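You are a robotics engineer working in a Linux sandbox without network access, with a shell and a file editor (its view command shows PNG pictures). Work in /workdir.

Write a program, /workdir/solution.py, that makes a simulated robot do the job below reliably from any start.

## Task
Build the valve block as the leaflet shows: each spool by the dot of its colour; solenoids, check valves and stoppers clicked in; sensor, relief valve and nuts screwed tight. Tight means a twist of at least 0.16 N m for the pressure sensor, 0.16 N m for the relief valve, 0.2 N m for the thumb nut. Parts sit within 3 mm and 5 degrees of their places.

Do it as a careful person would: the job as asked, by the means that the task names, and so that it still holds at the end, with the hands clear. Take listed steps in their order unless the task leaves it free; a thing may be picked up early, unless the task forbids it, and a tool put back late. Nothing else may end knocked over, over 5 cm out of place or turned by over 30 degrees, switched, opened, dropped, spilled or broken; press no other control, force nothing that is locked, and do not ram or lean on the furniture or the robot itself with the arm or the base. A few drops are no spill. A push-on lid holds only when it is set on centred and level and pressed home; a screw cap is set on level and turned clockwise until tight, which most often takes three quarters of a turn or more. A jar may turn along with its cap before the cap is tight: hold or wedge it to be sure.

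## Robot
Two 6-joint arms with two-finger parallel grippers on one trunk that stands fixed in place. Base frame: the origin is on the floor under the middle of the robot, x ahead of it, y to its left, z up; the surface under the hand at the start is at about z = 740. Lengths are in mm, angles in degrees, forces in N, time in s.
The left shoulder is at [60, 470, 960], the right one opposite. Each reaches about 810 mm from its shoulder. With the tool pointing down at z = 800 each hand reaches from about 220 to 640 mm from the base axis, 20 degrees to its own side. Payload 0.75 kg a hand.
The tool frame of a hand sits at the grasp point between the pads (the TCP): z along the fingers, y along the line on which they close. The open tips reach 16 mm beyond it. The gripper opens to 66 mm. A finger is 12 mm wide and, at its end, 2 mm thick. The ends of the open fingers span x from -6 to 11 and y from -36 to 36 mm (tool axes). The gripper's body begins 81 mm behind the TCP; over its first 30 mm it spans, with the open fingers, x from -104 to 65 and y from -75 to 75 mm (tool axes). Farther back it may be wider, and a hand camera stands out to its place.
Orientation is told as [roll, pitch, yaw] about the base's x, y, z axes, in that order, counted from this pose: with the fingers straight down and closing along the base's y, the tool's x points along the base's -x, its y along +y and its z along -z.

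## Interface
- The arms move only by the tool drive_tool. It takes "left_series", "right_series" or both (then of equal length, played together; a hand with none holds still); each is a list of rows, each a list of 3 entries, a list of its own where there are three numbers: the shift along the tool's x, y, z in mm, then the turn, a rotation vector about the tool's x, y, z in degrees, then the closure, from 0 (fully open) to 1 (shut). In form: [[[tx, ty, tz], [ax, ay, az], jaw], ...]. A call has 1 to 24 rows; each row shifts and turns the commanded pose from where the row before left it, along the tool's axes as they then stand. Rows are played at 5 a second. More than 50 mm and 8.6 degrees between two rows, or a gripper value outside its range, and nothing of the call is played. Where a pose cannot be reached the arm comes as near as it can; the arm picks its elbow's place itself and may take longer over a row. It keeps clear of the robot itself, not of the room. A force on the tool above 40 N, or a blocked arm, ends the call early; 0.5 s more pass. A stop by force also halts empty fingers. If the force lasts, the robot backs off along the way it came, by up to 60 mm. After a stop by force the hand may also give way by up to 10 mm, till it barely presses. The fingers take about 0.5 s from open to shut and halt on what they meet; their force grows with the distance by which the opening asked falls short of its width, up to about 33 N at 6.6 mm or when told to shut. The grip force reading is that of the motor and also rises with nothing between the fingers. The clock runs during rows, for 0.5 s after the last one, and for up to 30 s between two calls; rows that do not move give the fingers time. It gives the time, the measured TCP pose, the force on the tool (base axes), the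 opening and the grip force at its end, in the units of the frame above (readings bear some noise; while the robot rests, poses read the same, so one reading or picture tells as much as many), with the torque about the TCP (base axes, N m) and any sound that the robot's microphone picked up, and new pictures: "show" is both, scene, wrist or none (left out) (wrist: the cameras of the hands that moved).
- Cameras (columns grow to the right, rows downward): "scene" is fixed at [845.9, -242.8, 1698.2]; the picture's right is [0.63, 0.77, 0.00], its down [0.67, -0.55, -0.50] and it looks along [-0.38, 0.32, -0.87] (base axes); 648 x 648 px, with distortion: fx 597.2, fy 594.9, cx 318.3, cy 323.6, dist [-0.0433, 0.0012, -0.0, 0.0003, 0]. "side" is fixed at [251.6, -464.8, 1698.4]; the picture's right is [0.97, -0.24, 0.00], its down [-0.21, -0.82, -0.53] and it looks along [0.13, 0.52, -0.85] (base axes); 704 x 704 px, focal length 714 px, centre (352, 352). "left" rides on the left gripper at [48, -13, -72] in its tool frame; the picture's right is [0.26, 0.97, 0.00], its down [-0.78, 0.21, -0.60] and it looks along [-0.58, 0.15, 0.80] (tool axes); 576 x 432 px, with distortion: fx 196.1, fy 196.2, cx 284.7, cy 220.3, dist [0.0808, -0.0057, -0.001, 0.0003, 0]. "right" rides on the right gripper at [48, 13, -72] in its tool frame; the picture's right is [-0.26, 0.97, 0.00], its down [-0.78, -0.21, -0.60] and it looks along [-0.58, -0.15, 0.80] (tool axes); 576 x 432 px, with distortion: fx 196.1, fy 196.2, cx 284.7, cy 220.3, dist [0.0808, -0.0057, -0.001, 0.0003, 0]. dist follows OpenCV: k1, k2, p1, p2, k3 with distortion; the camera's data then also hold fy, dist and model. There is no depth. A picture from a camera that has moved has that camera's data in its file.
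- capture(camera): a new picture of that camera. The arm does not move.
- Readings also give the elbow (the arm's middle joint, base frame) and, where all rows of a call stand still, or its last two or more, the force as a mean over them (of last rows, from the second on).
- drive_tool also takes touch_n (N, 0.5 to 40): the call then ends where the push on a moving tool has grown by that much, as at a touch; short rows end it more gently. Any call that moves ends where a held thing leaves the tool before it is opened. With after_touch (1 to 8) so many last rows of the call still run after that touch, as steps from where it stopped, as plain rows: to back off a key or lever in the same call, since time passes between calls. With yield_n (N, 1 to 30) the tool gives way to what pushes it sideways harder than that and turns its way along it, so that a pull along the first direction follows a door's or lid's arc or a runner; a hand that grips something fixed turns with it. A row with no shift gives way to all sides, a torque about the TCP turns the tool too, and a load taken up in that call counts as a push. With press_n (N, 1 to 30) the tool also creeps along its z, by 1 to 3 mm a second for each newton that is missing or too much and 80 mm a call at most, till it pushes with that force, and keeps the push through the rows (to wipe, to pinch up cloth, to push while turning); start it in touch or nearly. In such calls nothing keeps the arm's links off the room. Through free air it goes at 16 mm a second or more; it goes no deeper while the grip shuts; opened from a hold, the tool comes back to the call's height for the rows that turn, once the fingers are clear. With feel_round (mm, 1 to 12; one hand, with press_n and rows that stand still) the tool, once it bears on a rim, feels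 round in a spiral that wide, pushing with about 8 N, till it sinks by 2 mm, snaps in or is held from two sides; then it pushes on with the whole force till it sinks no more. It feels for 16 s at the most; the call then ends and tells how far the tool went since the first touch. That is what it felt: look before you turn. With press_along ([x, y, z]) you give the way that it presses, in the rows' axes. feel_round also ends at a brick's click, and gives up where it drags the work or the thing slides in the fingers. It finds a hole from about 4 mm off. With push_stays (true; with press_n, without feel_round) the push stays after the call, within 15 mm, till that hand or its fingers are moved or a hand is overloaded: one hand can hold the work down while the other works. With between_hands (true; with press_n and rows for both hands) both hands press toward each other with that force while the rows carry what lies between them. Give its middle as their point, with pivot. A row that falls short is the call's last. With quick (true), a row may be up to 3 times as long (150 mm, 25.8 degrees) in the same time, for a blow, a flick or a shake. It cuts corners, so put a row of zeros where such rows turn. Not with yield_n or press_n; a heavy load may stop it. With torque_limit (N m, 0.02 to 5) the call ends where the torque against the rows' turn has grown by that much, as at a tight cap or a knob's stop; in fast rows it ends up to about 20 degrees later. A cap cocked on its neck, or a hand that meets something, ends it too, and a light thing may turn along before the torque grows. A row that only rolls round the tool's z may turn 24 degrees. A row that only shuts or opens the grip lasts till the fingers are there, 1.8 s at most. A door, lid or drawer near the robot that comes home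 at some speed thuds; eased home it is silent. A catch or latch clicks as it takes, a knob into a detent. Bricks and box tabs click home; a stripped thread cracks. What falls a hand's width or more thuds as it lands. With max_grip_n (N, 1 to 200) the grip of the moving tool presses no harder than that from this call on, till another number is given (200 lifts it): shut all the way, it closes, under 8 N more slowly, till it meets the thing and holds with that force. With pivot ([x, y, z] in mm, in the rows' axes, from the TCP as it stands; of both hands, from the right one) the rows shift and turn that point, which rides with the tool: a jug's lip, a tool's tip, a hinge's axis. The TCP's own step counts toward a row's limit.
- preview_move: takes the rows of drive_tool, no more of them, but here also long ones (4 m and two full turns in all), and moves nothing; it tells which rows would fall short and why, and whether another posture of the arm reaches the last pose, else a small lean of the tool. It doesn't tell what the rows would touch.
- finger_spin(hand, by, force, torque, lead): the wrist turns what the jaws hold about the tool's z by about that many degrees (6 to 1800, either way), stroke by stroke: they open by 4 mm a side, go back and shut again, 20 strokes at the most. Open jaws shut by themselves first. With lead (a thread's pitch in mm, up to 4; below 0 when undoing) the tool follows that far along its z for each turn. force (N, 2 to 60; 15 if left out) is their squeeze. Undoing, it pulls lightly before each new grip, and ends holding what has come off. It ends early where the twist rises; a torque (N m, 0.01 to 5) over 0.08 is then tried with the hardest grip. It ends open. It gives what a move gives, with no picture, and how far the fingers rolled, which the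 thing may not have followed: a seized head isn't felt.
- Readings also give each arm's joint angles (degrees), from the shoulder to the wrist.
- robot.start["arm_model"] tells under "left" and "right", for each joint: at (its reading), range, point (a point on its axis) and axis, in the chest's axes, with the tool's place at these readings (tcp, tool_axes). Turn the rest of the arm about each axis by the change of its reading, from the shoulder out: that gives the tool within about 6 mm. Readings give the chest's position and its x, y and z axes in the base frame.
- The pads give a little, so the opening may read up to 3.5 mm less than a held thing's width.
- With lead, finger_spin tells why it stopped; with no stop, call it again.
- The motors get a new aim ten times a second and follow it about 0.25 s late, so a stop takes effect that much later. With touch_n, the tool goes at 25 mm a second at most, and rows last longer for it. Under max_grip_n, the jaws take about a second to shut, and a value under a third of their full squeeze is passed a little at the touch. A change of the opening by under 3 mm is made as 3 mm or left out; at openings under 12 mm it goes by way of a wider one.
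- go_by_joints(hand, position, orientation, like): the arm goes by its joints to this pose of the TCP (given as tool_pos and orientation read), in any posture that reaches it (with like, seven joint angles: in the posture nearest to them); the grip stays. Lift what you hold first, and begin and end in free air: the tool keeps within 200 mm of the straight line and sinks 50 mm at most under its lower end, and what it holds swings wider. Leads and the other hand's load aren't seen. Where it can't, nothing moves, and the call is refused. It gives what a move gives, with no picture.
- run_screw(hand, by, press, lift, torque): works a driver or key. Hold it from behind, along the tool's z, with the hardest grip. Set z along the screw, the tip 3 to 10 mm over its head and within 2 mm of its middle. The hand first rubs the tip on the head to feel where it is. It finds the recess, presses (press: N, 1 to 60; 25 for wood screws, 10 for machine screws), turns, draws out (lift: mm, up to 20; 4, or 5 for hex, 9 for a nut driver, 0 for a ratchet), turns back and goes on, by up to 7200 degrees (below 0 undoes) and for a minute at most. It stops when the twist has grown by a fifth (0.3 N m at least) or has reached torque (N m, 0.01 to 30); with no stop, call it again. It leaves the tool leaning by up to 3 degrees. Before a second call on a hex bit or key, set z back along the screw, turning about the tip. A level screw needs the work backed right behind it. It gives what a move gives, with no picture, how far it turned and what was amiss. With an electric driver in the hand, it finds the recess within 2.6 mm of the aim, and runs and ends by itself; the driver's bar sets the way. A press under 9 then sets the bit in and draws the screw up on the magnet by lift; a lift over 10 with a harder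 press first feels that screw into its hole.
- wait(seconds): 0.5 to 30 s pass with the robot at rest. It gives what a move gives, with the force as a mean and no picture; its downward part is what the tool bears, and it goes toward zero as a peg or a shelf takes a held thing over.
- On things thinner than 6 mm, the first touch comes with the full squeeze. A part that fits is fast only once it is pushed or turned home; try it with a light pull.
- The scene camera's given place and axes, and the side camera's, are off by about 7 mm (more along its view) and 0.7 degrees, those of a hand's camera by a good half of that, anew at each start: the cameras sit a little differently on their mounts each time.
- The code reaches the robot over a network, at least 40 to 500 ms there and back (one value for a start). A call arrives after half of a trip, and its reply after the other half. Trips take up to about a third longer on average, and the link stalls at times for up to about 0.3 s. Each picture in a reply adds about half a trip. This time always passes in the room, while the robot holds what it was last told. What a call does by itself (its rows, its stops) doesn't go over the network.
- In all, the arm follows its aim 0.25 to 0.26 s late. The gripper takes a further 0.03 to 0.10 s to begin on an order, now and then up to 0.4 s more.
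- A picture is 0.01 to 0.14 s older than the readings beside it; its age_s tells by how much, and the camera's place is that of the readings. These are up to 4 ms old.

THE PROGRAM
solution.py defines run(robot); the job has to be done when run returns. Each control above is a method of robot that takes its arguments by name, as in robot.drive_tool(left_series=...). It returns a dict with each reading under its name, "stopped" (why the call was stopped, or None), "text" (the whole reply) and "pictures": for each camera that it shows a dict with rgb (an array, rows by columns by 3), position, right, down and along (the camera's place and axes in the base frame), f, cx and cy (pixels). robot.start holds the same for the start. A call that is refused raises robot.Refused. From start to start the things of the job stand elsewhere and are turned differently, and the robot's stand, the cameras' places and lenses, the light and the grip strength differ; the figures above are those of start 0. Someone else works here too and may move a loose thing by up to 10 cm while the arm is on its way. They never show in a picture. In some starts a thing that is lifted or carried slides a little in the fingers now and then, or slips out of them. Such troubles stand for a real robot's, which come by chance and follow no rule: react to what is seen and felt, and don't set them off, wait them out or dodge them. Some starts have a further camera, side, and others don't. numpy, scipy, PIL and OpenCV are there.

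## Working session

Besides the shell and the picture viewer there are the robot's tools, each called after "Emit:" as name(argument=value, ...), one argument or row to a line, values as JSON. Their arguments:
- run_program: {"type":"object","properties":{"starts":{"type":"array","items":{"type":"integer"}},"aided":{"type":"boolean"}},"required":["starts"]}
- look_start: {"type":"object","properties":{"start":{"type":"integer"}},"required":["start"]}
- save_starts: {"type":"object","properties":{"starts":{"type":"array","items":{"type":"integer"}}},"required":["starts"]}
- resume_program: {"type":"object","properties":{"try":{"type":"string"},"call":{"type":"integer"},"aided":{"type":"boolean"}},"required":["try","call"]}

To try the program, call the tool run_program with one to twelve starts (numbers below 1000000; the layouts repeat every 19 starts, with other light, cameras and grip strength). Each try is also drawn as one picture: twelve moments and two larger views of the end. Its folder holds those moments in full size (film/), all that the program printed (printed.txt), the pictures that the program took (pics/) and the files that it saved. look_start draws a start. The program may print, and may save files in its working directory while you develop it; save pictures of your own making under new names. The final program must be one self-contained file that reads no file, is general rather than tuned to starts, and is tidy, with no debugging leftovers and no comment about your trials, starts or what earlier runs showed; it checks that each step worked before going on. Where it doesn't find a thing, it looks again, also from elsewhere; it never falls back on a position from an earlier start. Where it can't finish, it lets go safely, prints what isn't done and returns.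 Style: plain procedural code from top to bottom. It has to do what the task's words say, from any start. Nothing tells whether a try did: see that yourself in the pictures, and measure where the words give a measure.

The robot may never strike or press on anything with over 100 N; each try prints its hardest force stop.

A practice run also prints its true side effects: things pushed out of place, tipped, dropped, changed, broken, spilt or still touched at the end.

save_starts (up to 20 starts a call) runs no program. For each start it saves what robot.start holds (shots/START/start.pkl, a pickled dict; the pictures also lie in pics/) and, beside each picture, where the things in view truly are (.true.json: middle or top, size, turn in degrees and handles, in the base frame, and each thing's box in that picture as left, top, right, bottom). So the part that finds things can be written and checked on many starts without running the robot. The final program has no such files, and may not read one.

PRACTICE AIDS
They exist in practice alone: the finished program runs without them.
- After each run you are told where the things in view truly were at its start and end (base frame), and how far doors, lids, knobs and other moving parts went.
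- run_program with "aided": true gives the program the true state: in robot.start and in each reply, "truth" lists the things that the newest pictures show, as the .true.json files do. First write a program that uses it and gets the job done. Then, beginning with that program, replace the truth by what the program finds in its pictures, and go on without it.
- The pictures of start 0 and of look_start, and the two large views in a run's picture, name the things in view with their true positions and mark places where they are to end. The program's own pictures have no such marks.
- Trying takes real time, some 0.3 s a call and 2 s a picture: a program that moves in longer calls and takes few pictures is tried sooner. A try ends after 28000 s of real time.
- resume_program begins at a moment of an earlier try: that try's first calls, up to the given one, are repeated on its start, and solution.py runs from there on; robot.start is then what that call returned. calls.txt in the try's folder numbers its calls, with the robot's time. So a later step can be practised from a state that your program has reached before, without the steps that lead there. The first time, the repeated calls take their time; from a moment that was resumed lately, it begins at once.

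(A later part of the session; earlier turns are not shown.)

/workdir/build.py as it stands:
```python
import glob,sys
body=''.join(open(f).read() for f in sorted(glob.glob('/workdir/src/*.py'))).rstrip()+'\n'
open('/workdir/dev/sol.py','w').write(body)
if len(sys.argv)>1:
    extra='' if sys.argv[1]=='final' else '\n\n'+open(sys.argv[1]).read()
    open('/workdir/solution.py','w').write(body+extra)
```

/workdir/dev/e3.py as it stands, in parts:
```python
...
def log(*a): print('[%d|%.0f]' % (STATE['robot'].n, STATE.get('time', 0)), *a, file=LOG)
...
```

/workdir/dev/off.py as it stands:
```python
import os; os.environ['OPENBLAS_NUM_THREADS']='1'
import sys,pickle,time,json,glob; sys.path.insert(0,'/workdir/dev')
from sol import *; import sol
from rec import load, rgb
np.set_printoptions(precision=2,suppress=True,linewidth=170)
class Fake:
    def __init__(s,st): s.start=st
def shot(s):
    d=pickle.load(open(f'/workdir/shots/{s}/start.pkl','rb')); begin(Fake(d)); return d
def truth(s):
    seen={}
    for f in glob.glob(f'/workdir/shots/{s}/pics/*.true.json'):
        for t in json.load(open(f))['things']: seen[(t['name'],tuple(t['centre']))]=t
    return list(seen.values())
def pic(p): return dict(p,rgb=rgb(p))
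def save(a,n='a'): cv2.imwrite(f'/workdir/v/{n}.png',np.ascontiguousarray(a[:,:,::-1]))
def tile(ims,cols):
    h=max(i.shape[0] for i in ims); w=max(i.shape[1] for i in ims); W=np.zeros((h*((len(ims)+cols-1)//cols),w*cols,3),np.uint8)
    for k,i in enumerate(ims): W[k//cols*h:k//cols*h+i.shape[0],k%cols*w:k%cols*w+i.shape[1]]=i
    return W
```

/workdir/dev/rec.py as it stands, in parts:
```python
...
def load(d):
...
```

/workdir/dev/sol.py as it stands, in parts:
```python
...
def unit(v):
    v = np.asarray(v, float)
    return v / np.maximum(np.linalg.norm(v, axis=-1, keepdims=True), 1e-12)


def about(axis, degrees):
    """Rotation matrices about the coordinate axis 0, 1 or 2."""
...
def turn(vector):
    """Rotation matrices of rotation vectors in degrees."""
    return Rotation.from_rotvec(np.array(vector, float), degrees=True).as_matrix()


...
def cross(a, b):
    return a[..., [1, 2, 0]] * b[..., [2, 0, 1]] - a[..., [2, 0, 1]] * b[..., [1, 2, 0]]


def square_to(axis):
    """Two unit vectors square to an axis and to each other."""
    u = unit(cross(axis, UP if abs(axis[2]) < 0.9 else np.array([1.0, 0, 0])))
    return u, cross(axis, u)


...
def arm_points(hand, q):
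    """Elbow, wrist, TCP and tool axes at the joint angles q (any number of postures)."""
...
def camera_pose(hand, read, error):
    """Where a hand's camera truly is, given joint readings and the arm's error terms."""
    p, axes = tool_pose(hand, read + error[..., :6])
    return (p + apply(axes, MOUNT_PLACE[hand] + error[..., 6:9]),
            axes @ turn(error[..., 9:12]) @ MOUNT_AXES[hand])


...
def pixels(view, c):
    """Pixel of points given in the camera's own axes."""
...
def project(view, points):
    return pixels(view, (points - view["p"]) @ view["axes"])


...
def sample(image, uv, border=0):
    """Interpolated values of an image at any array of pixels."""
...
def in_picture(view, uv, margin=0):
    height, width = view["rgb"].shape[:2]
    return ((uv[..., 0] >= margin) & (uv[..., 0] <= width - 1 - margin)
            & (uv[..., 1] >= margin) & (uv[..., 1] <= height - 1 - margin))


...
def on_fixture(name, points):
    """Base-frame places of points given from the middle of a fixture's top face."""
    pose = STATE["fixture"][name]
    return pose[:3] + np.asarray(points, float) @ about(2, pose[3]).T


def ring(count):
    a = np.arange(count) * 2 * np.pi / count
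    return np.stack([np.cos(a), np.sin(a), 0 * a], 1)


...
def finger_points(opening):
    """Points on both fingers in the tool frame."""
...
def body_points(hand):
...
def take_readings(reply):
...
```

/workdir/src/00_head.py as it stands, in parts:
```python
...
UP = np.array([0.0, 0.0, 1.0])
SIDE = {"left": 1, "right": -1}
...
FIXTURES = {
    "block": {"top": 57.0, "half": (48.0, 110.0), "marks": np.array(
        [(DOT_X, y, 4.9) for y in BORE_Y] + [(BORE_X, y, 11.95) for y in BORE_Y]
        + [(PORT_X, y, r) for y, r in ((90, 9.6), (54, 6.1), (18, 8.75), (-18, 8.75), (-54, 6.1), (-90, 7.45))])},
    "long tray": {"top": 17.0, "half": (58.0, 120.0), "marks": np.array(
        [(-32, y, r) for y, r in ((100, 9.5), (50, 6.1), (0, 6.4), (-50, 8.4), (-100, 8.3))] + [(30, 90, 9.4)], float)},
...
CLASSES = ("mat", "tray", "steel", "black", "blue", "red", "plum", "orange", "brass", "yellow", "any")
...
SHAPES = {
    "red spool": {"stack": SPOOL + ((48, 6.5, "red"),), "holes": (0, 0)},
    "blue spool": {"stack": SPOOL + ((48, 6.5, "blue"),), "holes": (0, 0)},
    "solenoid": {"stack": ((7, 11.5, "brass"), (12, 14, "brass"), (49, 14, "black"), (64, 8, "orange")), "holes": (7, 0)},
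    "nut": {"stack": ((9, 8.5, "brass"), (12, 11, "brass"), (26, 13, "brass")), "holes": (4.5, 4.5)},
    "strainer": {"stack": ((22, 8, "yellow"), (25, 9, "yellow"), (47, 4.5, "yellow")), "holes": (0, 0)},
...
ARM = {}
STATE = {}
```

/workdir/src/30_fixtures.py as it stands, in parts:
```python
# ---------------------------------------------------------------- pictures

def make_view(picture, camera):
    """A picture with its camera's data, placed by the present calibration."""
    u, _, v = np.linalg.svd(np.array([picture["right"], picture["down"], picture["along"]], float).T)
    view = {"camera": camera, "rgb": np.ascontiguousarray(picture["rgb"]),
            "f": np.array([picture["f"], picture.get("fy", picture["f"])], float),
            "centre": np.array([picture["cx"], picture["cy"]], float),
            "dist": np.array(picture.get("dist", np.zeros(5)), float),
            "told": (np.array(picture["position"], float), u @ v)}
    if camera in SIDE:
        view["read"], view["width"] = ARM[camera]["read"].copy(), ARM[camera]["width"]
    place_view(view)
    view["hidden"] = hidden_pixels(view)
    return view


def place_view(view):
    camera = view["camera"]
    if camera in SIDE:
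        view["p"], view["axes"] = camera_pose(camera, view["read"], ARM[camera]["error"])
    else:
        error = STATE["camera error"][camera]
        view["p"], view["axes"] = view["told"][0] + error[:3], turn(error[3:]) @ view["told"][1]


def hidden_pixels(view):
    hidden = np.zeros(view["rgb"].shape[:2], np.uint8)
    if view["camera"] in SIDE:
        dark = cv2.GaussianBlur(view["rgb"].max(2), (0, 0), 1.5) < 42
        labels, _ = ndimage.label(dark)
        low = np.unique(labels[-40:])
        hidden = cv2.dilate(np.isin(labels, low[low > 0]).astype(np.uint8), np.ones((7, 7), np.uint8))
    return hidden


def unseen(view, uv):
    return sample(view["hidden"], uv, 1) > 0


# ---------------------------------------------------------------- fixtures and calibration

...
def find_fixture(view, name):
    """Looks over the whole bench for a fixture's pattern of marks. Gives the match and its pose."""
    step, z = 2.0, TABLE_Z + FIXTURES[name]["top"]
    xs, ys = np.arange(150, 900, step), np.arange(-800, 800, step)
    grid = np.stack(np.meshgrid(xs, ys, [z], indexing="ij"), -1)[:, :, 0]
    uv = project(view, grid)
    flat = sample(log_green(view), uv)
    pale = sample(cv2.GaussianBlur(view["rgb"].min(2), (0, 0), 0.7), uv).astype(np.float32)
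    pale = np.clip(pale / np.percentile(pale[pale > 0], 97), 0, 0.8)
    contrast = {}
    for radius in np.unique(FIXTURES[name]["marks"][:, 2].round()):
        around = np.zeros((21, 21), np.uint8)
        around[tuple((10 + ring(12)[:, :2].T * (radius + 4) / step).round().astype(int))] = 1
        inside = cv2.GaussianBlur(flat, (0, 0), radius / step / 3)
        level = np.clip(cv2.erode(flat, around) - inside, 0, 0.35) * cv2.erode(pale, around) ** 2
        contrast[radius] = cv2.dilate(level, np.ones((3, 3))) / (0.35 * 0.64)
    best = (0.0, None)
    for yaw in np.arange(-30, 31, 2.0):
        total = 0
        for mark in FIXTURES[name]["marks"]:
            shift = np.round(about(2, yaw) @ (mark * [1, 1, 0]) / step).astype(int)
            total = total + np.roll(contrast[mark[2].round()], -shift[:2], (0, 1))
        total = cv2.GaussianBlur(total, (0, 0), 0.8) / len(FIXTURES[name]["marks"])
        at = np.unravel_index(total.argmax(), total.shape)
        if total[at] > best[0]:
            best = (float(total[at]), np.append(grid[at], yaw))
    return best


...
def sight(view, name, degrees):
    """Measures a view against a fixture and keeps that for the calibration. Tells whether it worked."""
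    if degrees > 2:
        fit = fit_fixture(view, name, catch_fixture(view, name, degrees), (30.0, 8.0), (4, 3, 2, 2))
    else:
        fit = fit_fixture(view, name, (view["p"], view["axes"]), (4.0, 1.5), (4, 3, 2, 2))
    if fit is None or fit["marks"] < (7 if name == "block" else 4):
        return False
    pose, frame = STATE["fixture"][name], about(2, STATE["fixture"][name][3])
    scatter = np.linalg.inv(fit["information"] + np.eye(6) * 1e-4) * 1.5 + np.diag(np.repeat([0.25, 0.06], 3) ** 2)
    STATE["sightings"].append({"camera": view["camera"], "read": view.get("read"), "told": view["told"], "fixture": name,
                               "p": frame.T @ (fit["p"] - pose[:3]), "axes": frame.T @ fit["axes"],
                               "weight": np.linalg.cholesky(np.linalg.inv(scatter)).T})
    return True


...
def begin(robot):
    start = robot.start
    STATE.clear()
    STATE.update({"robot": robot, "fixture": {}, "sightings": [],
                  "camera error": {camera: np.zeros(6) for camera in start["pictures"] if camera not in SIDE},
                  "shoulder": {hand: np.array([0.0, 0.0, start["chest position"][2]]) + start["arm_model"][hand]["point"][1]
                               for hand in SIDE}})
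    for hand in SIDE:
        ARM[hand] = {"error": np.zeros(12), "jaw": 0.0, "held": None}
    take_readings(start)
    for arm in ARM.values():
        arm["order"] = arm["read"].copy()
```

```bash
cd /workdir && python3 - <<'E'
s=open('src/30_fixtures.py').read()
a=s.index('def make_view'); b=s.index('# ---------------------------------------------------------------- fixtures and calibration')
s='''# ---------------------------------------------------------------- pictures

def make_view(picture, camera):
    """A picture with its camera's data, placed by the present calibration."""
    u, _, v = np.linalg.svd(np.array([picture["right"], picture["down"], picture["along"]], float).T)
    view = {"camera": camera, "rgb": np.ascontiguousarray(picture["rgb"]), "time": STATE["time"],
            "f": np.array([picture["f"], picture.get("fy", picture["f"])], float),
            "centre": np.array([picture["cx"], picture["cy"]], float),
            "dist": np.array(picture.get("dist", np.zeros(5)), float),
            "told": (np.array(picture["position"], float), u @ v),
            "read": {hand: arm["read"].copy() for hand, arm in ARM.items()},
            "width": {hand: arm["width"] for hand, arm in ARM.items()}}
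    place_view(view)
    return view


def place_view(view):
    camera = view["camera"]
    if camera in SIDE:
        view["p"], view["axes"] = camera_pose(camera, view["read"][camera], ARM[camera]["error"])
    else:
        error = STATE["camera error"][camera]
        view["p"], view["axes"] = view["told"][0] + error[:3], turn(error[3:]) @ view["told"][1]
    view["hidden"] = hidden_pixels(view)
    view.pop("evidence", None)


def outline(view, points, widen=0):
    """A mask of the pixels that the convex body round some points covers."""
    mask = np.zeros(view["rgb"].shape[:2], np.uint8)
    c = (points - view["p"]) @ view["axes"]
    uv = pixels(view, c[c[:, 2] > 0.3 * np.linalg.norm(c, axis=1)])
    if len(uv) > 2:
        hull = cv2.convexHull(uv.round().astype(np.int32))
        cv2.fillConvexPoly(mask, hull, 1)
        if widen:
            cv2.polylines(mask, [hull], True, 1, 2 * widen)
    return mask


def hidden_pixels(view):
    """The pixels that show the robot itself."""
    hidden = 0
    for hand, arm in ARM.items():
        elbow, wrist, p, axes = arm_points(hand, view["read"][hand] + arm["error"][:6])
        for finger in finger_points(view["width"][hand]):
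            hidden = hidden | outline(view, p + finger[finger[:, 2] > -65] @ axes.T, 3 if arm["calibrated"] else 14)
        if hand != view["camera"]:
            hidden = hidden | outline(view, p + body_points(hand) @ axes.T, 3)
            ball = np.vstack([ring(8), UP, -UP]) * 50
            for ends in ((STATE["shoulder"][hand], elbow), (elbow, wrist)):
                hidden = hidden | outline(view, np.vstack([end + ball for end in ends]))
    return hidden


def unseen(view, uv):
    return sample(view["hidden"], uv, 1) > 0


'''+s[b:]
s=s.replace('"read": view.get("read")','"read": view["read"].get(view["camera"])')
s=s.replace('''"jaw": 0.0, "held": None}''','''"jaw": 0.0, "held": None, "calibrated": False}''')
s=s.replace('''    best = (0.0, None)
    for yaw in np.arange(-30, 31, 2.0):
        total = 0
        for mark in FIXTURES[name]["marks"]:
            shift = np.round(about(2, yaw) @ (mark * [1, 1, 0]) / step).astype(int)
            total = total + np.roll(contrast[mark[2].round()], -shift[:2], (0, 1))
        total = cv2.GaussianBlur(total, (0, 0), 0.8) / len(FIXTURES[name]["marks"])
''','''    best = (0.0, None)
    corners = np.array([[1, 1], [1, -1], [-1, 1], [-1, -1]]) * (np.array(FIXTURES[name]["half"]) - 6)
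    for yaw in np.arange(-30, 31, 2.0):
        total, face = 0, 0
        for mark in FIXTURES[name]["marks"]:
            shift = np.round(about(2, yaw)[:2, :2] @ mark[:2] / step).astype(int)
            total = total + np.roll(contrast[mark[2].round()], -shift, (0, 1))
        for corner in corners:
            face = face + np.roll(pale, -np.round(about(2, yaw)[:2, :2] @ corner / step).astype(int), (0, 1)) / 3.2
        total = cv2.GaussianBlur(total * face ** 2, (0, 0), 0.8) / len(FIXTURES[name]["marks"])
''')
open('src/30_fixtures.py','w').write(s)
E
cat > src/40_parts.py <<'E'
# ---------------------------------------------------------------- the look of the parts

def stack(kind):
    """Lower ends, upper ends, radii and colours of a part's cylinders; heights count from its middle."""
    key = ("stack", kind)
    if key not in STATE:
        tops, radii, colours = zip(*SHAPES[kind]["stack"])
        tops = np.array(tops, float)
        STATE[key] = (np.append(0, tops[:-1]) - tops[-1] / 2, tops - tops[-1] / 2, np.array(radii, float),
                      np.array([CLASSES.index(colour) for colour in colours]))
    return STATE[key]


def half_length(kind):
    return SHAPES[kind]["stack"][-1][0] / 2


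def cast(part, origin, directions):
    """How far lines run till they meet a part (infinite if they don't), and the colour there (0 if they don't)."""
    low, high, radii, colours = stack(part["kind"])
    origin = origin - part["p"]
    height, rise = origin @ part["axis"], directions @ part["axis"] + 1e-9
    start, way = origin - height[..., None] * part["axis"], directions - rise[..., None] * part["axis"]
    speed = (way * way).sum(-1) + 1e-12
    nearest = -(start * way).sum(-1) / speed
    room = (radii ** 2 - ((start + nearest[..., None] * way) ** 2).sum(-1, keepdims=True)) / speed[..., None]
    chord = np.sqrt(np.maximum(room, 0))
    ends = [(end - height[..., None]) / rise[..., None] for end in (low, high)]
    entry = np.maximum(np.minimum(*ends), nearest[..., None] - chord)
    entry[(room <= 0) | (entry > np.minimum(np.maximum(*ends), nearest[..., None] + chord))] = np.inf
    distance, colour = entry.min(-1), colours[entry.argmin(-1)]
    met = np.isfinite(distance)
    gone = np.where(met, distance, 0)
    level, radius = height + gone * rise, np.linalg.norm(start + gone[..., None] * way, axis=-1)
    for end, hole in zip((low[0], high[-1]), SHAPES[part["kind"]]["holes"]):
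        colour = np.where((np.abs(level - end) < 0.01) & (radius < hole), CLASSES.index("any"), colour)
    return distance, colour * met


E
python3 build.py; cat >> dev/off.py <<'E'
def session(d, calls=None):
    """loads a try with its final calibration; gives the views"""
    L=load(d); A,S=pickle.load(open(d+'/cal.pkl','rb')); STATE.clear(); ARM.update(A); STATE.update(S)
    for k in [k for k in STATE if isinstance(k,tuple)]: del STATE[k]
    for a in ARM.values(): a['calibrated']=True
    V=[]
    for e in L:
        take_readings(e['rep'])
        if calls is not None and e['n'] not in calls: continue
        for c,p in e['rep']['pictures'].items():
            v=make_view(pic(p),c); v['n']=e['n']; v['note']=e['note']; v['truth']=e['rep'].get('truth'); V.append(v)
    return V,L
NAMES={'shift solenoid':'solenoid','oil strainer':'strainer','port stopper':'stopper','thumb nut':'nut','pressure sensor':'sensor','retaining strap':'strap'}
def truth_parts(L):
    seen={}
    for e in L:
        for t in e['rep'].get('truth') or []: seen[(t['name'],tuple(t['centre']))]=t
    return list(seen.values())
def to_mine(T):
    """truth entries in the calibrated frame"""
    B=STATE['fixture']['block']; B0=np.array([round((B[0]-45)/50)*50+45,round(B[1]/50)*50,797.])
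    return [dict(t,kind=NAMES.get(t['name'],t['name']),p=on_fixture('block',np.array(t['centre'])-B0)) for t in T]
def crop(v,tg,k=3,half=40,up=UP):
    d=unit(tg-v['p']); r=unit(np.cross(d,up+[1e-3,0,0])); u=np.cross(r,d)
    g=np.arange(-half,half,1/k); X=tg+g[None,:,None]*r-g[:,None,None]*u
    return cv2.remap(v['rgb'],project(v,X).astype(np.float32),None,cv2.INTER_CUBIC),X
def overlay(v,part,k=4,half=40,up=UP):
    im,X=crop(v,part['p'],k,half,up); t,c=cast(part,v['p'],unit(X-v['p'])); t=np.minimum(t,1e4)
    e=(c!=np.roll(c,1,0))|(c!=np.roll(c,1,1))|(np.abs(t-np.roll(t,1,0))>3)|(np.abs(t-np.roll(t,1,1))>3)
    o=im.copy(); o[e]=(255,255,255); return im,o
E
cat > t14.py <<'E'
from dev.off import *
for s in range(12):
    V,L=session(f'runs/006_start{s}'); T=truth_parts(L)
    print(s,[(t['name'][:9],t['tilt'],t['yaw'],t['size'],t['foot_top_z']) for t in T if t['name'] in ('pressure sensor','relief valve') or t['tilt'] not in (0,90) or (t['tilt']==90 and t['name'] not in ('shift solenoid','check valve'))])
    vs=[v for v in V if v['camera'] not in SIDE and v['n']>0]
    print('   ',[[ (round(a,2),(b-STATE['fixture']['block'])[:2].round().tolist()) for a,b in (find_fixture(v,n) for v in vs)] for n in FIXTURES])
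V,L=session('runs/006_start3'); ims=[]
for v in V[4:]:
    im=v['rgb'].copy(); im[v['hidden']>0]//=2; im[...,0][v['hidden']>0]+=60; ims.append(cv2.resize(im,(384,288),interpolation=cv2.INTER_AREA))
save(tile(ims,5))
E
python3 t14.py
```

```text
0 [('thumb nut', 180, -10.0, [26.0, 26.0, 26.0], [740.0, 766.0])]
    [[(0.99, [-1.0, 1.0]), (0.98, [-1.0, 1.0])], [(0.98, [45.0, -279.0]), (0.99, [47.0, -279.0])], [(0.76, [43.0, 275.0]), (0.95, [43.0, 275.0])]]
1 [('thumb nut', 90, 58.0, [26.0, 26.0, 26.0], [737.0, 769.0])]
    [[(0.1, [228.0, 174.0]), (0.9, [-0.0, 0.0])], [(0.38, [28.0, -278.0]), (0.58, [40.0, -280.0])], [(0.2, [26.0, -292.0]), (0.85, [48.0, 274.0])]]
2 []
    [[(0.86, [0.0, -1.0]), (0.88, [0.0, 1.0])], [(0.95, [48.0, -281.0]), (0.78, [48.0, -277.0])], [(0.82, [42.0, 275.0]), (0.97, [42.0, 273.0])]]
3 [('shift sol', 83, 104.0, [28.0, 28.0, 64.0], [739.0, 775.0]), ('pressure ', 90, 73.0, [26.0, 26.0, 54.0], [740.0, 766.0]), ('relief va', 0, -90.0, [27.0, 27.0, 58.0], [744.0, 803.0])]
    [[(0.36, [1.0, 2.0]), (0.29, [1.0, -34.0])], [(0.8, [47.0, -278.0]), (0.76, [47.0, -278.0])], [(0.36, [41.0, 332.0]), (0.79, [41.0, 278.0])]]
4 []
    [[(0.83, [1.0, -54.0]), (0.99, [-1.0, 0.0])], [(0.29, [33.0, 26.0]), (0.89, [47.0, -280.0])], [(0.9, [41.0, 220.0]), (0.99, [43.0, 276.0])]]
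5 [('pressure ', 75, 56.0, [26.0, 26.0, 54.0], [733.0, 780.0])]
    [[(0.43, [-2.0, 3.0]), (0.17, [20.0, 317.0])], [(0.63, [44.0, -275.0]), (0.44, [44.0, -275.0])], [(0.55, [44.0, 335.0]), (0.92, [42.0, 279.0])]]
6 [('shift sol', 91, -48.0, [28.0, 28.0, 64.0], [734.0, 774.0])]
    [[(0.91, [0.0, -0.0]), (0.55, [0.0, 2.0])], [(0.81, [40.0, -280.0]), (0.7, [40.0, -278.0])], [(0.94, [48.0, 274.0]), (0.41, [42.0, -284.0])]]
7 [('port stop', 14, 142.0, [21.0, 21.0, 22.0], [741.0, 769.0])]
    [[(0.62, [-0.0, 2.0]), (0.86, [-0.0, 2.0])], [(0.5, [48.0, -278.0]), (0.73, [46.0, -278.0])], [(0.88, [42.0, 278.0]), (0.83, [40.0, 276.0])]]
8 []
    [[(0.86, [-0.0, 0.0]), (0.93, [-0.0, 0.0])], [(0.84, [46.0, -280.0]), (0.57, [44.0, -278.0])], [(0.91, [48.0, 276.0]), (0.93, [44.0, 274.0])]]
9 [('shift sol', 81, -165.0, [28.0, 28.0, 64.0], [735.0, 779.0])]
    [[(0.16, [34.0, 377.0]), (0.97, [-0.0, 1.0])], [(0.54, [44.0, -279.0]), (0.69, [44.0, -279.0])], [(0.86, [42.0, 277.0]), (0.84, [44.0, 275.0])]]
10 [('oil strai', 60, 89.0, [18.0, 18.0, 47.0], [739.0, 779.0])]
    [[(0.97, [-1.0, -0.0]), (0.85, [1.0, 2.0])], [(0.86, [47.0, -280.0]), (0.31, [51.0, 94.0])], [(0.88, [47.0, 276.0]), (0.93, [41.0, 274.0])]]
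11 [('red spool', 53, 72.0, [16.0, 16.0, 48.0], [738.0, 782.0])]
    [[(0.94, [1.0, 0.0]), (0.44, [1.0, 2.0])], [(0.8, [43.0, -280.0]), (0.32, [43.0, 196.0])], [(0.73, [49.0, 274.0]), (0.74, [47.0, 274.0])]]
```

View /workdir/v/a.png

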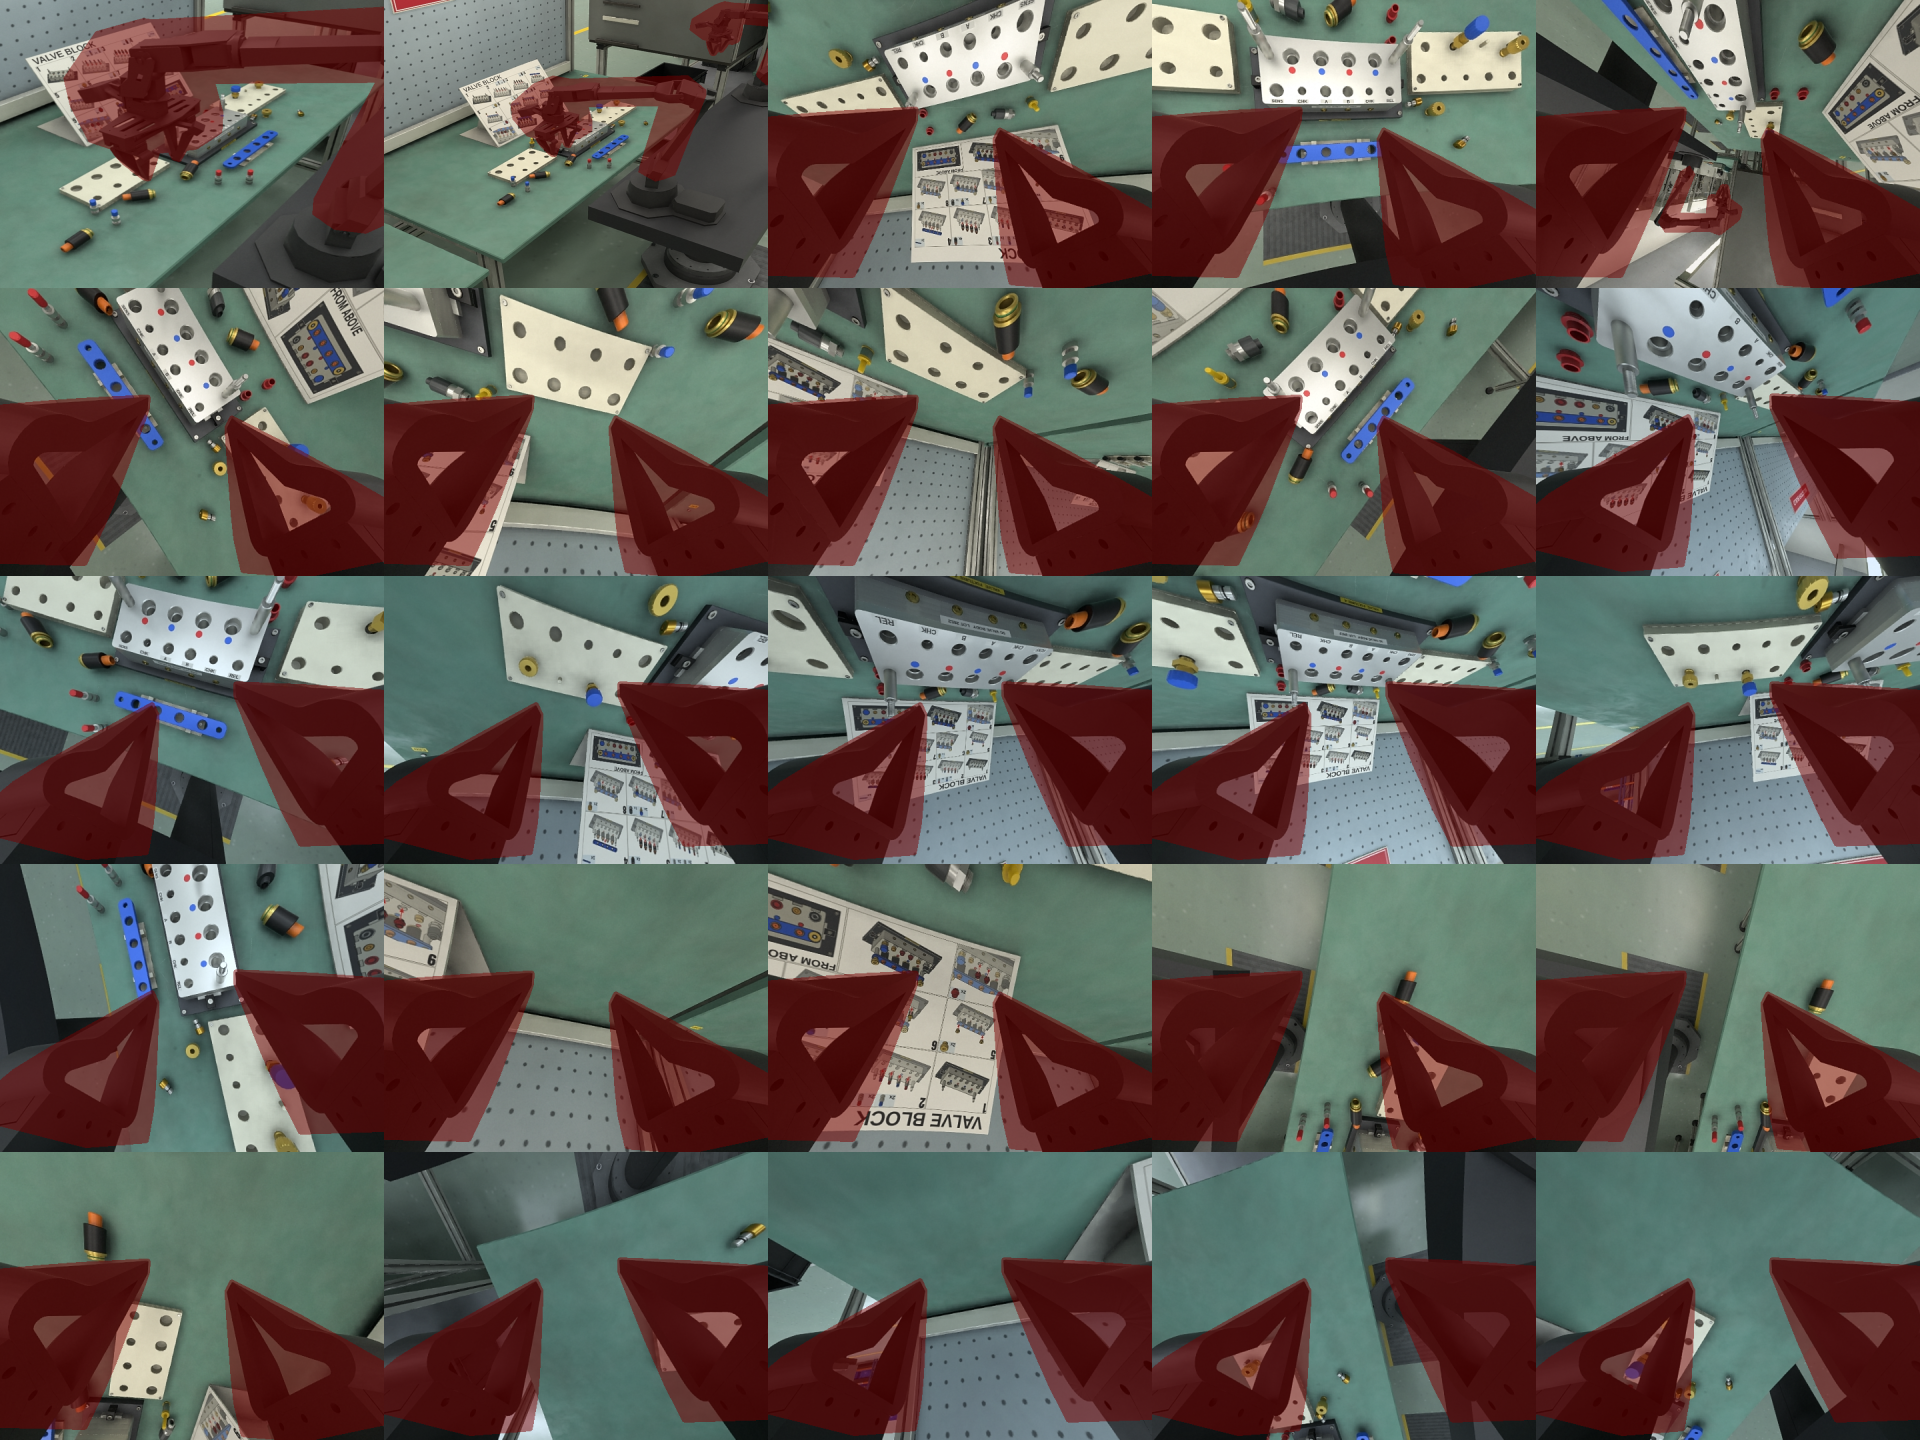

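```bash
cd /workdir && cat >> src/40_parts.py <<'E'
def frames(p, axis, eye):
    """For parts seen from an eye: axes toward the eye, sideways and along the part, and the angle of view."""
    toward = unit(eye - p)
    along = (toward * axis).sum(-1, keepdims=True)
    front = unit(toward - along * axis + 1e-7 * cross(axis, np.array([0.3, 0.5, 0.8])))
    return np.stack([front, cross(axis, front), axis + 0 * front], -2), np.degrees(np.arccos(np.clip(along[..., 0], -1, 1)))


def part_edges(part, view):
    """Points on a part's outline and on the borders between its colours, with their normals in the picture."""
    low, high, radii, _ = stack(part["kind"])
    frame = frames(part["p"], part["axis"], view["p"])[0]
    away = max((view["p"] - part["p"]) @ frame[0], 1.0)
    points, tangents = [], []
    rims = {(round(z, 2), r) for ends in (low, high) for z, r in zip(ends, radii)}
    for z, r in sorted(rims | set(zip((low[0], high[-1]), SHAPES[part["kind"]]["holes"]))):
        circle = ring(2 * int(r * 1.2))
        points.append(circle * r + UP * z)
        tangents.append(cross(UP, circle))
    for z0, z1, r in zip(low, high, radii):
        if away > r:
            for side in (1, -1):
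                z = np.arange(z0 + 1.2, z1 - 0.5, 2.5)[:, None]
                points.append(np.array([r / away, side * np.sqrt(1 - (r / away) ** 2), 0]) * r + UP * z)
                tangents.append(UP + 0 * z)
    local, tangents = np.concatenate(points), np.concatenate(tangents) @ frame
    points = part["p"] + local @ frame
    sight_line, distance = unit(points - view["p"]), np.linalg.norm(points - view["p"], axis=1)
    across = unit(cross(sight_line, tangents))
    reach, colour = cast(part, view["p"], unit(points - view["p"] + np.array([-0.1, 0.1, -1.3, 1.3])[:, None, None] * across))
    inner = (reach[3] < reach[2]).astype(int)
    keep = (reach[:2].min(0) > distance - 1.5) & (colour[0] != colour[1]) & (colour[:2] == colour[2:]).all(0)
    across *= 1 - 2 * inner[:, None]
    uv, ahead = project(view, points), project(view, points + 0.1 * tangents)
    normal = unit((ahead - uv)[:, ::-1] * [1, -1])
    normal *= np.sign(((project(view, points + 0.1 * across) - uv) * normal).sum(1, keepdims=True))
    index = np.arange(len(points))
    return points[keep], uv[keep], normal[keep], colour[inner, index][keep], colour[1 - inner, index][keep]


E
python3 build.py; cat > t15.py <<'E'
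from dev.off import *
from scipy.optimize import least_squares
V,L=session('runs/005_start0')
groups={}
for v in V:
    if 'tg' in v['note']: groups.setdefault(tuple(v['note']['tg']),[]).append(v)
def ax(yaw,tilt): return about(2,yaw)@about(1,tilt)@UP
init=[('blue spool',UP),('solenoid',ax(185,90)),('strainer',UP),('stopper',UP),('nut',UP),('nut',-UP),('check valve',ax(97,90)),('sensor',ax(0,90)),('relief valve',UP)]
def refine(part,vs,reaches=(6,4,3,2,2)):
    for reach in reaches:
        E=[]
        for v in vs:
            P,uv,n,ci,co=part_edges(part,v); off=np.arange(-reach-1,reach+1.01,.25)
            line=uv[:,None]+n[:,None]*off[:,None]; c=sample(np.sqrt(v['rgb'].astype(np.float32)),line)
            g=np.linalg.norm(ndimage.gaussian_filter1d(c,3,axis=1,order=1),axis=2)[:,4:-4]; k=g.argmax(1)
            ok=(k>0)&(k<g.shape[1]-1)&(g.max(1)>.05)&~unseen(v,line).any(1); E.append((v,P[ok],(uv+n*off[k+4][:,None])[ok],n[ok]))
        a,b=square_to(part['axis'])
        def res(x):
            R=turn(a*x[3]+b*x[4]); return np.concatenate([((project(v,part['p']+x[:3]+(P-part['p'])@R.T)-f)*n).sum(1) for v,P,f,n in E]+[x[3:]/.5])
        r=least_squares(res,np.zeros(5),loss='cauchy',f_scale=reach/3); part['p']=part['p']+r.x[:3]; part['axis']=turn(a*r.x[3]+b*r.x[4])@part['axis']
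    return np.median(np.abs(r.fun))
if __name__=='__main__':
    try: parts=pickle.load(open('parts0.pkl','rb'))
    except: parts=[{'kind':k,'p':np.array(tg),'axis':a} for (k,a),tg in zip(init,groups)]
    ims=[]
    for part,vs in zip(parts,groups.values()):
        if len(sys.argv)>1 and part['kind'][:4] not in sys.argv[1]: continue
        print(part['kind'],refine(part,vs),part['p'],part['axis'])
        for v in (vs+vs)[:4]: ims.append(overlay(v,part,5,36 if part['kind'] in('solenoid','sensor','relief valve') else 24,part['axis'])[1])
    pickle.dump(parts,open('parts0.pkl','wb')); save(tile([cv2.resize(i,(240,240),interpolation=cv2.INTER_AREA) for i in ims],8))
E
sed -i 's/("sensor": {"stack": \)/\1/' src/00_head.py; python3 t15.py
```

```text
blue spool 0.7204305702765902 [609.8  488.16 765.21] [0.01 0.   1.  ]
solenoid 0.7964320008284386 [275.98 326.89 750.41] [-0.99 -0.11 -0.04]
strainer 0.5391061128091553 [555.83 139.8  763.23] [0.01 0.01 1.  ]
stopper 0.2296317302013386 [546.95  53.4  751.19] [-0.03  0.01  1.  ]
nut 0.5183726325862015 [308.83 -82.41 753.15] [0.   0.01 1.  ]
nut 0.9334182338053881 [ 351.67 -300.75  750.63] [ 0.05 -0.   -1.  ]
check valve 0.8336349435877746 [ 359.83 -233.21  749.18] [-0.02  1.   -0.06]
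sensor 0.8587942222083331 [ 620.62 -259.2   748.2 ] [ 1.    0.01 -0.02]
relief valve 0.890984947043113 [ 522.44 -142.63  777.59] [-0.01 -0.02  1.  ]sed: -e expression #1, char 29: Unmatched ) or \)
```

View /workdir/v/a.png

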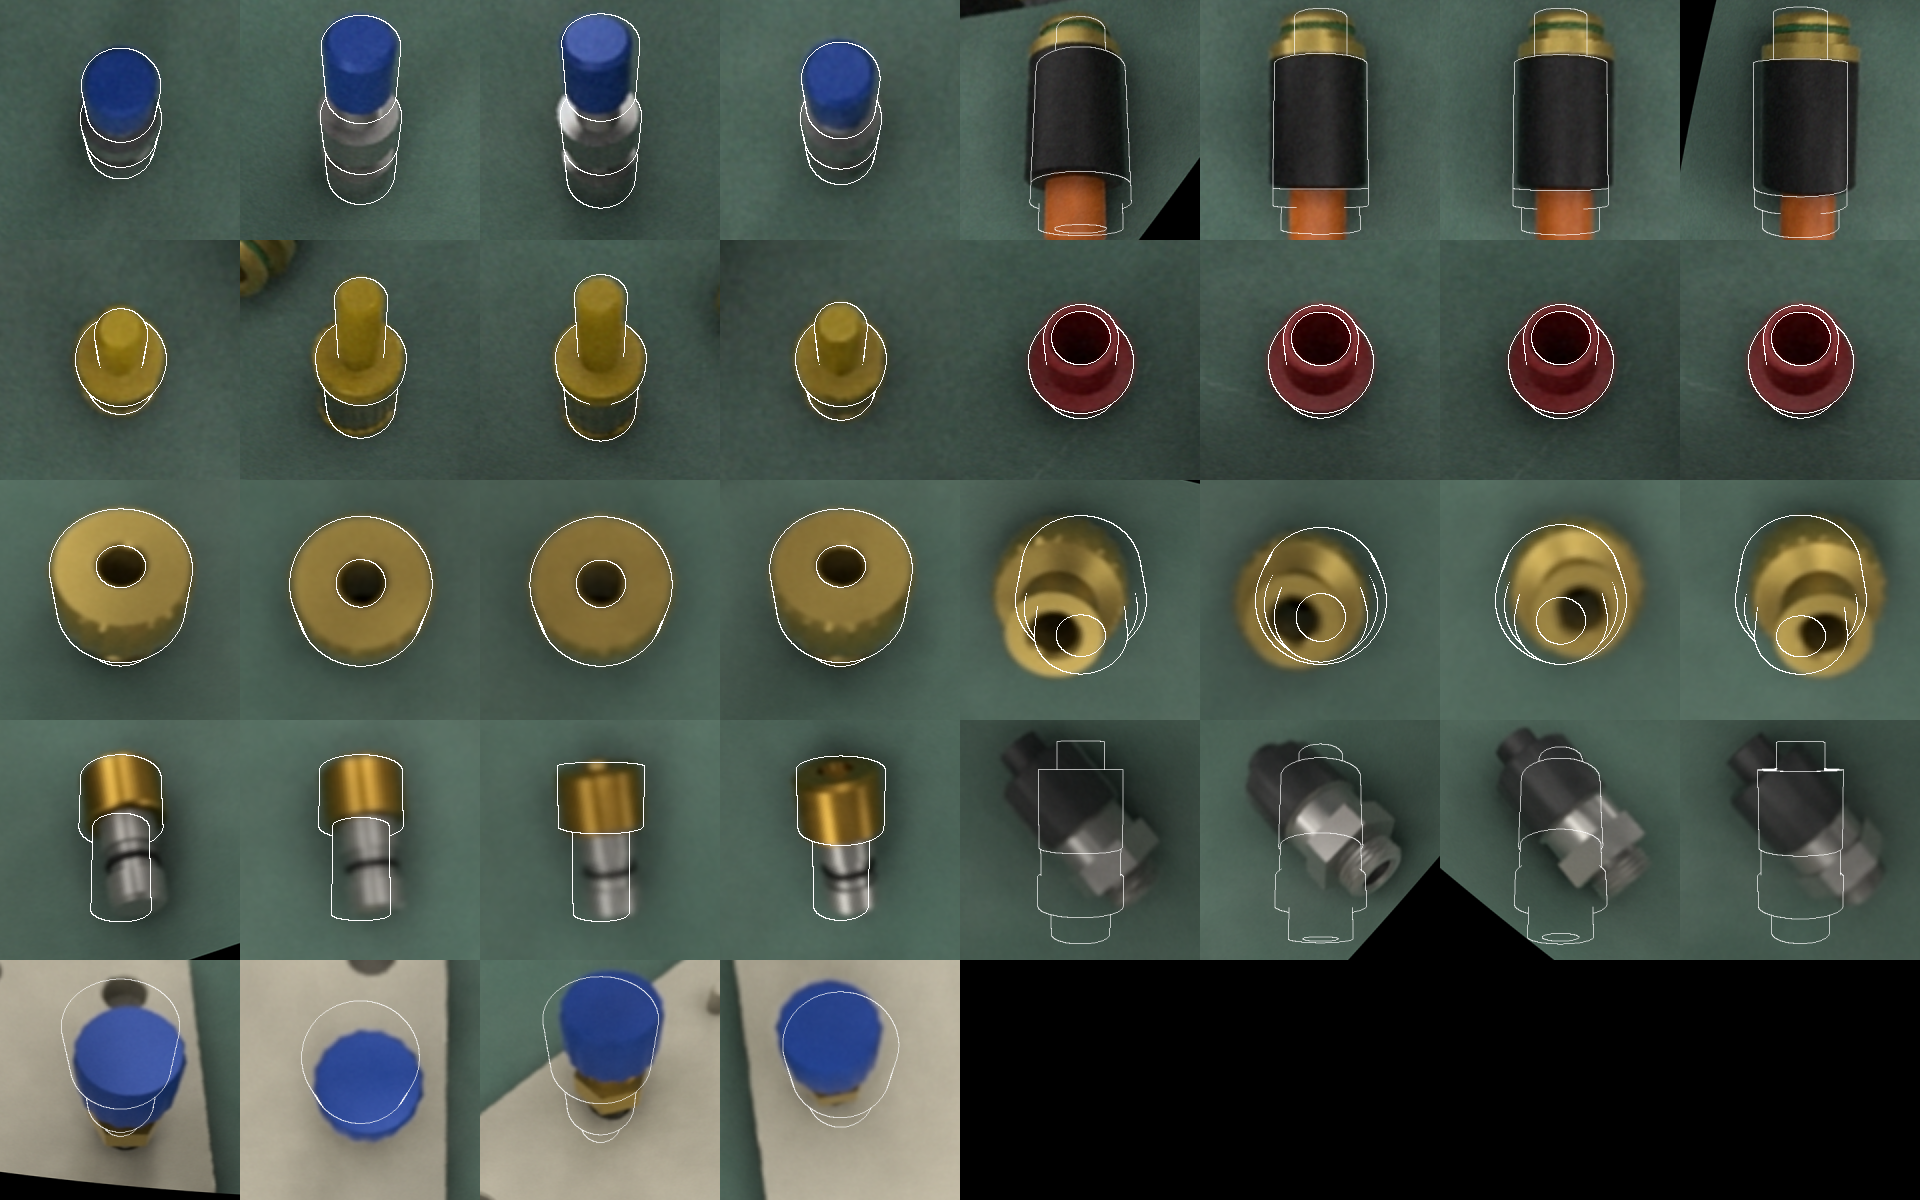

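```bash
cd /workdir && sed -i 's/"sensor": {"stack": .*/"sensor": {"stack": ((8, 8, "steel"), (17, 12.5, "steel"), (26, 11.5, "steel"), (47, 12, "black"), (54, 6.5, "black")),/; s/"relief valve": {"stack": .*/"relief valve": {"stack": ((20, 6, "steel"), (29, 10, "brass"), (41, 7, "brass"), (58, 13.5, "blue")), "holes": (0, 0)},/' src/00_head.py && python3 build.py && cat > t16.py <<'E'
from dev.off import *
def ax(yaw,tilt): return about(2,yaw)@about(1,tilt)@UP
D={c:[] for c in CLASSES+('block','plate','strap','paper')}
rng=np.random.default_rng(0)
for s in range(12):
    V,L=session(f'runs/006_start{s}'); V=V[4:]; T=to_mine(truth_parts(L)); B=STATE['fixture']['block']
    g=np.stack(np.meshgrid(np.arange(-150,150,10.),np.arange(-500,500,10.),[-57.]),-1).reshape(-1,3); g=on_fixture('block',g[(np.abs(g[:,1])>170)|(np.abs(g[:,0])>100)])
    tint={}
    for c in set(v['camera'] for v in V):
        px=[]
        for v in V:
            if v['camera']==c:
                uv=project(v,g); ok=~unseen(v,uv)&in_picture(v,uv,3); px.append(sample(v['rgb'],uv[ok]).astype(float))
        tint[c]=np.median(np.concatenate(px),0)
        if s<4: print(s,c,tint[c],[int(np.median(p[:,1])) for p in px if len(p)>100])
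    def put(name,v,px):
        if len(px): px=px[rng.permutation(len(px))[:60]]; D[name].append(px/tint[v['camera']]*[80,112,96])
    for v in V:
        for name,P in (('mat',g),('block',on_fixture('block',np.array([(x,y,0) for x in (-10,-45,42) for y in range(-100,100,10)],float))),('tray',on_fixture('long tray',np.array([(x,y,0) for x in (-10,0,-50) for y in range(-100,100,10)],float)))):
            uv=project(v,P); ok=~unseen(v,uv)&in_picture(v,uv,3); put(name,v,sample(v['rgb'],uv[ok]).astype(float))
    for t in T:
        if t['kind']=='strap' or t['tilt'] not in (0,90,180): continue
        vs=[v for v in V if np.linalg.norm(v['p']-t['p'])<260 and in_picture(v,project(v,t['p']),25) and not unseen(v,project(v,t['p']+ring(6)*20)).any()]
        best=None
        for sg in ((1,-1) if t['tilt']==90 else (1,)):
            part=dict(t,axis=ax(t['yaw'],t['tilt'])*sg); got=[]
            for v in vs:
                im,X=crop(v,t['p'],1.5,36); c=cast(part,v['p'],unit(X-v['p']))[1]
                for k in np.unique(c[c>0]): got.append((CLASSES[k],v,im[cv2.erode((c==k).astype(np.uint8),np.ones((7,7)))>0].astype(float)))
            sc=sum((px[:,0]-px[:,2]).sum()*(1 if n in('brass',) else -1 if n=='steel' else 0)+(px[:,0]-2*px[:,1]+px[:,2]).sum()*(n=='orange')*3 for n,v,px in got)
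            if best is None or sc>best[0]: best=(sc,got)
        for n,v,px in best[1]: put(n,v,px)
D={k:np.concatenate(v) for k,v in D.items() if v}; pickle.dump(D,open('colours.pkl','wb'))
ims=[]
for k,px in D.items():
    px=px[rng.permutation(len(px))[:5000]]; l=np.log(px+10); u,w,i=l[:,0]-l[:,1],l[:,2]-l[:,1],l.max(1)
    im=np.full((300,600,3),255,np.uint8)
    for x in (-1,0,1): cv2.line(im,(150+x*100,0),(150+x*100,300),(200,200,200)); cv2.line(im,(0,150+x*100),(300,150+x*100),(200,200,200))
    for x in (3,4,5): cv2.line(im,(300,int(300-(x-2.5)*90)),(600,int(300-(x-2.5)*90)),(200,200,200))
    for a,b,c,p in zip(u,w,i,px):
        im[int(np.clip(150-b*100,0,299)),int(np.clip(150+a*100,0,299))]=np.clip(p,0,200); im[int(np.clip(300-(c-2.5)*90,0,299)),int(np.clip(450+(a-b)*70,300,599))]=np.clip(p,0,200)
    cv2.putText(im,k+str(len(D[k])),(2,14),0,.5,(255,0,0),1); ims.append(im)
save(tile(ims,3))
E
python3 t16.py
```

```text
0 right [ 91. 112. 101.] [127, 111, 122, 99, 142, 129, 94, 105, 110, 106, 110]
0 scene [ 89. 115. 105.] [115]
0 left [ 82. 105.  95.] [97, 107, 107, 112, 107, 108, 99, 106, 101, 98, 108, 108]
0 side [100. 125. 111.] [125]
1 right [ 94. 126. 119.] [139, 119, 134, 125, 109, 132, 109, 128, 126, 128]
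1 scene [ 94. 128. 121.] [128]
1 left [ 94. 129. 119.] [122, 133, 130, 138, 190, 130, 109, 129, 128, 130]
1 side [ 97. 131. 119.] [131]
2 right [105. 123. 102.] [114, 122, 133, 119, 161, 128, 119, 112, 125, 116, 127]
2 scene [113. 142. 119.] [142]
2 left [115. 139. 119.] [138, 147, 143, 149, 135, 139, 128, 137, 143, 140]
2 side [104. 124. 105.] [124]
3 right [ 91. 126. 120.] [121, 126, 116, 131, 139, 131, 123, 120, 129, 129]
3 scene [105. 140. 124.] [140]
3 left [103. 131. 115.] [132, 145, 130, 119, 140, 129, 127, 133, 138, 125]
3 side [108. 139. 120.] [139]
```

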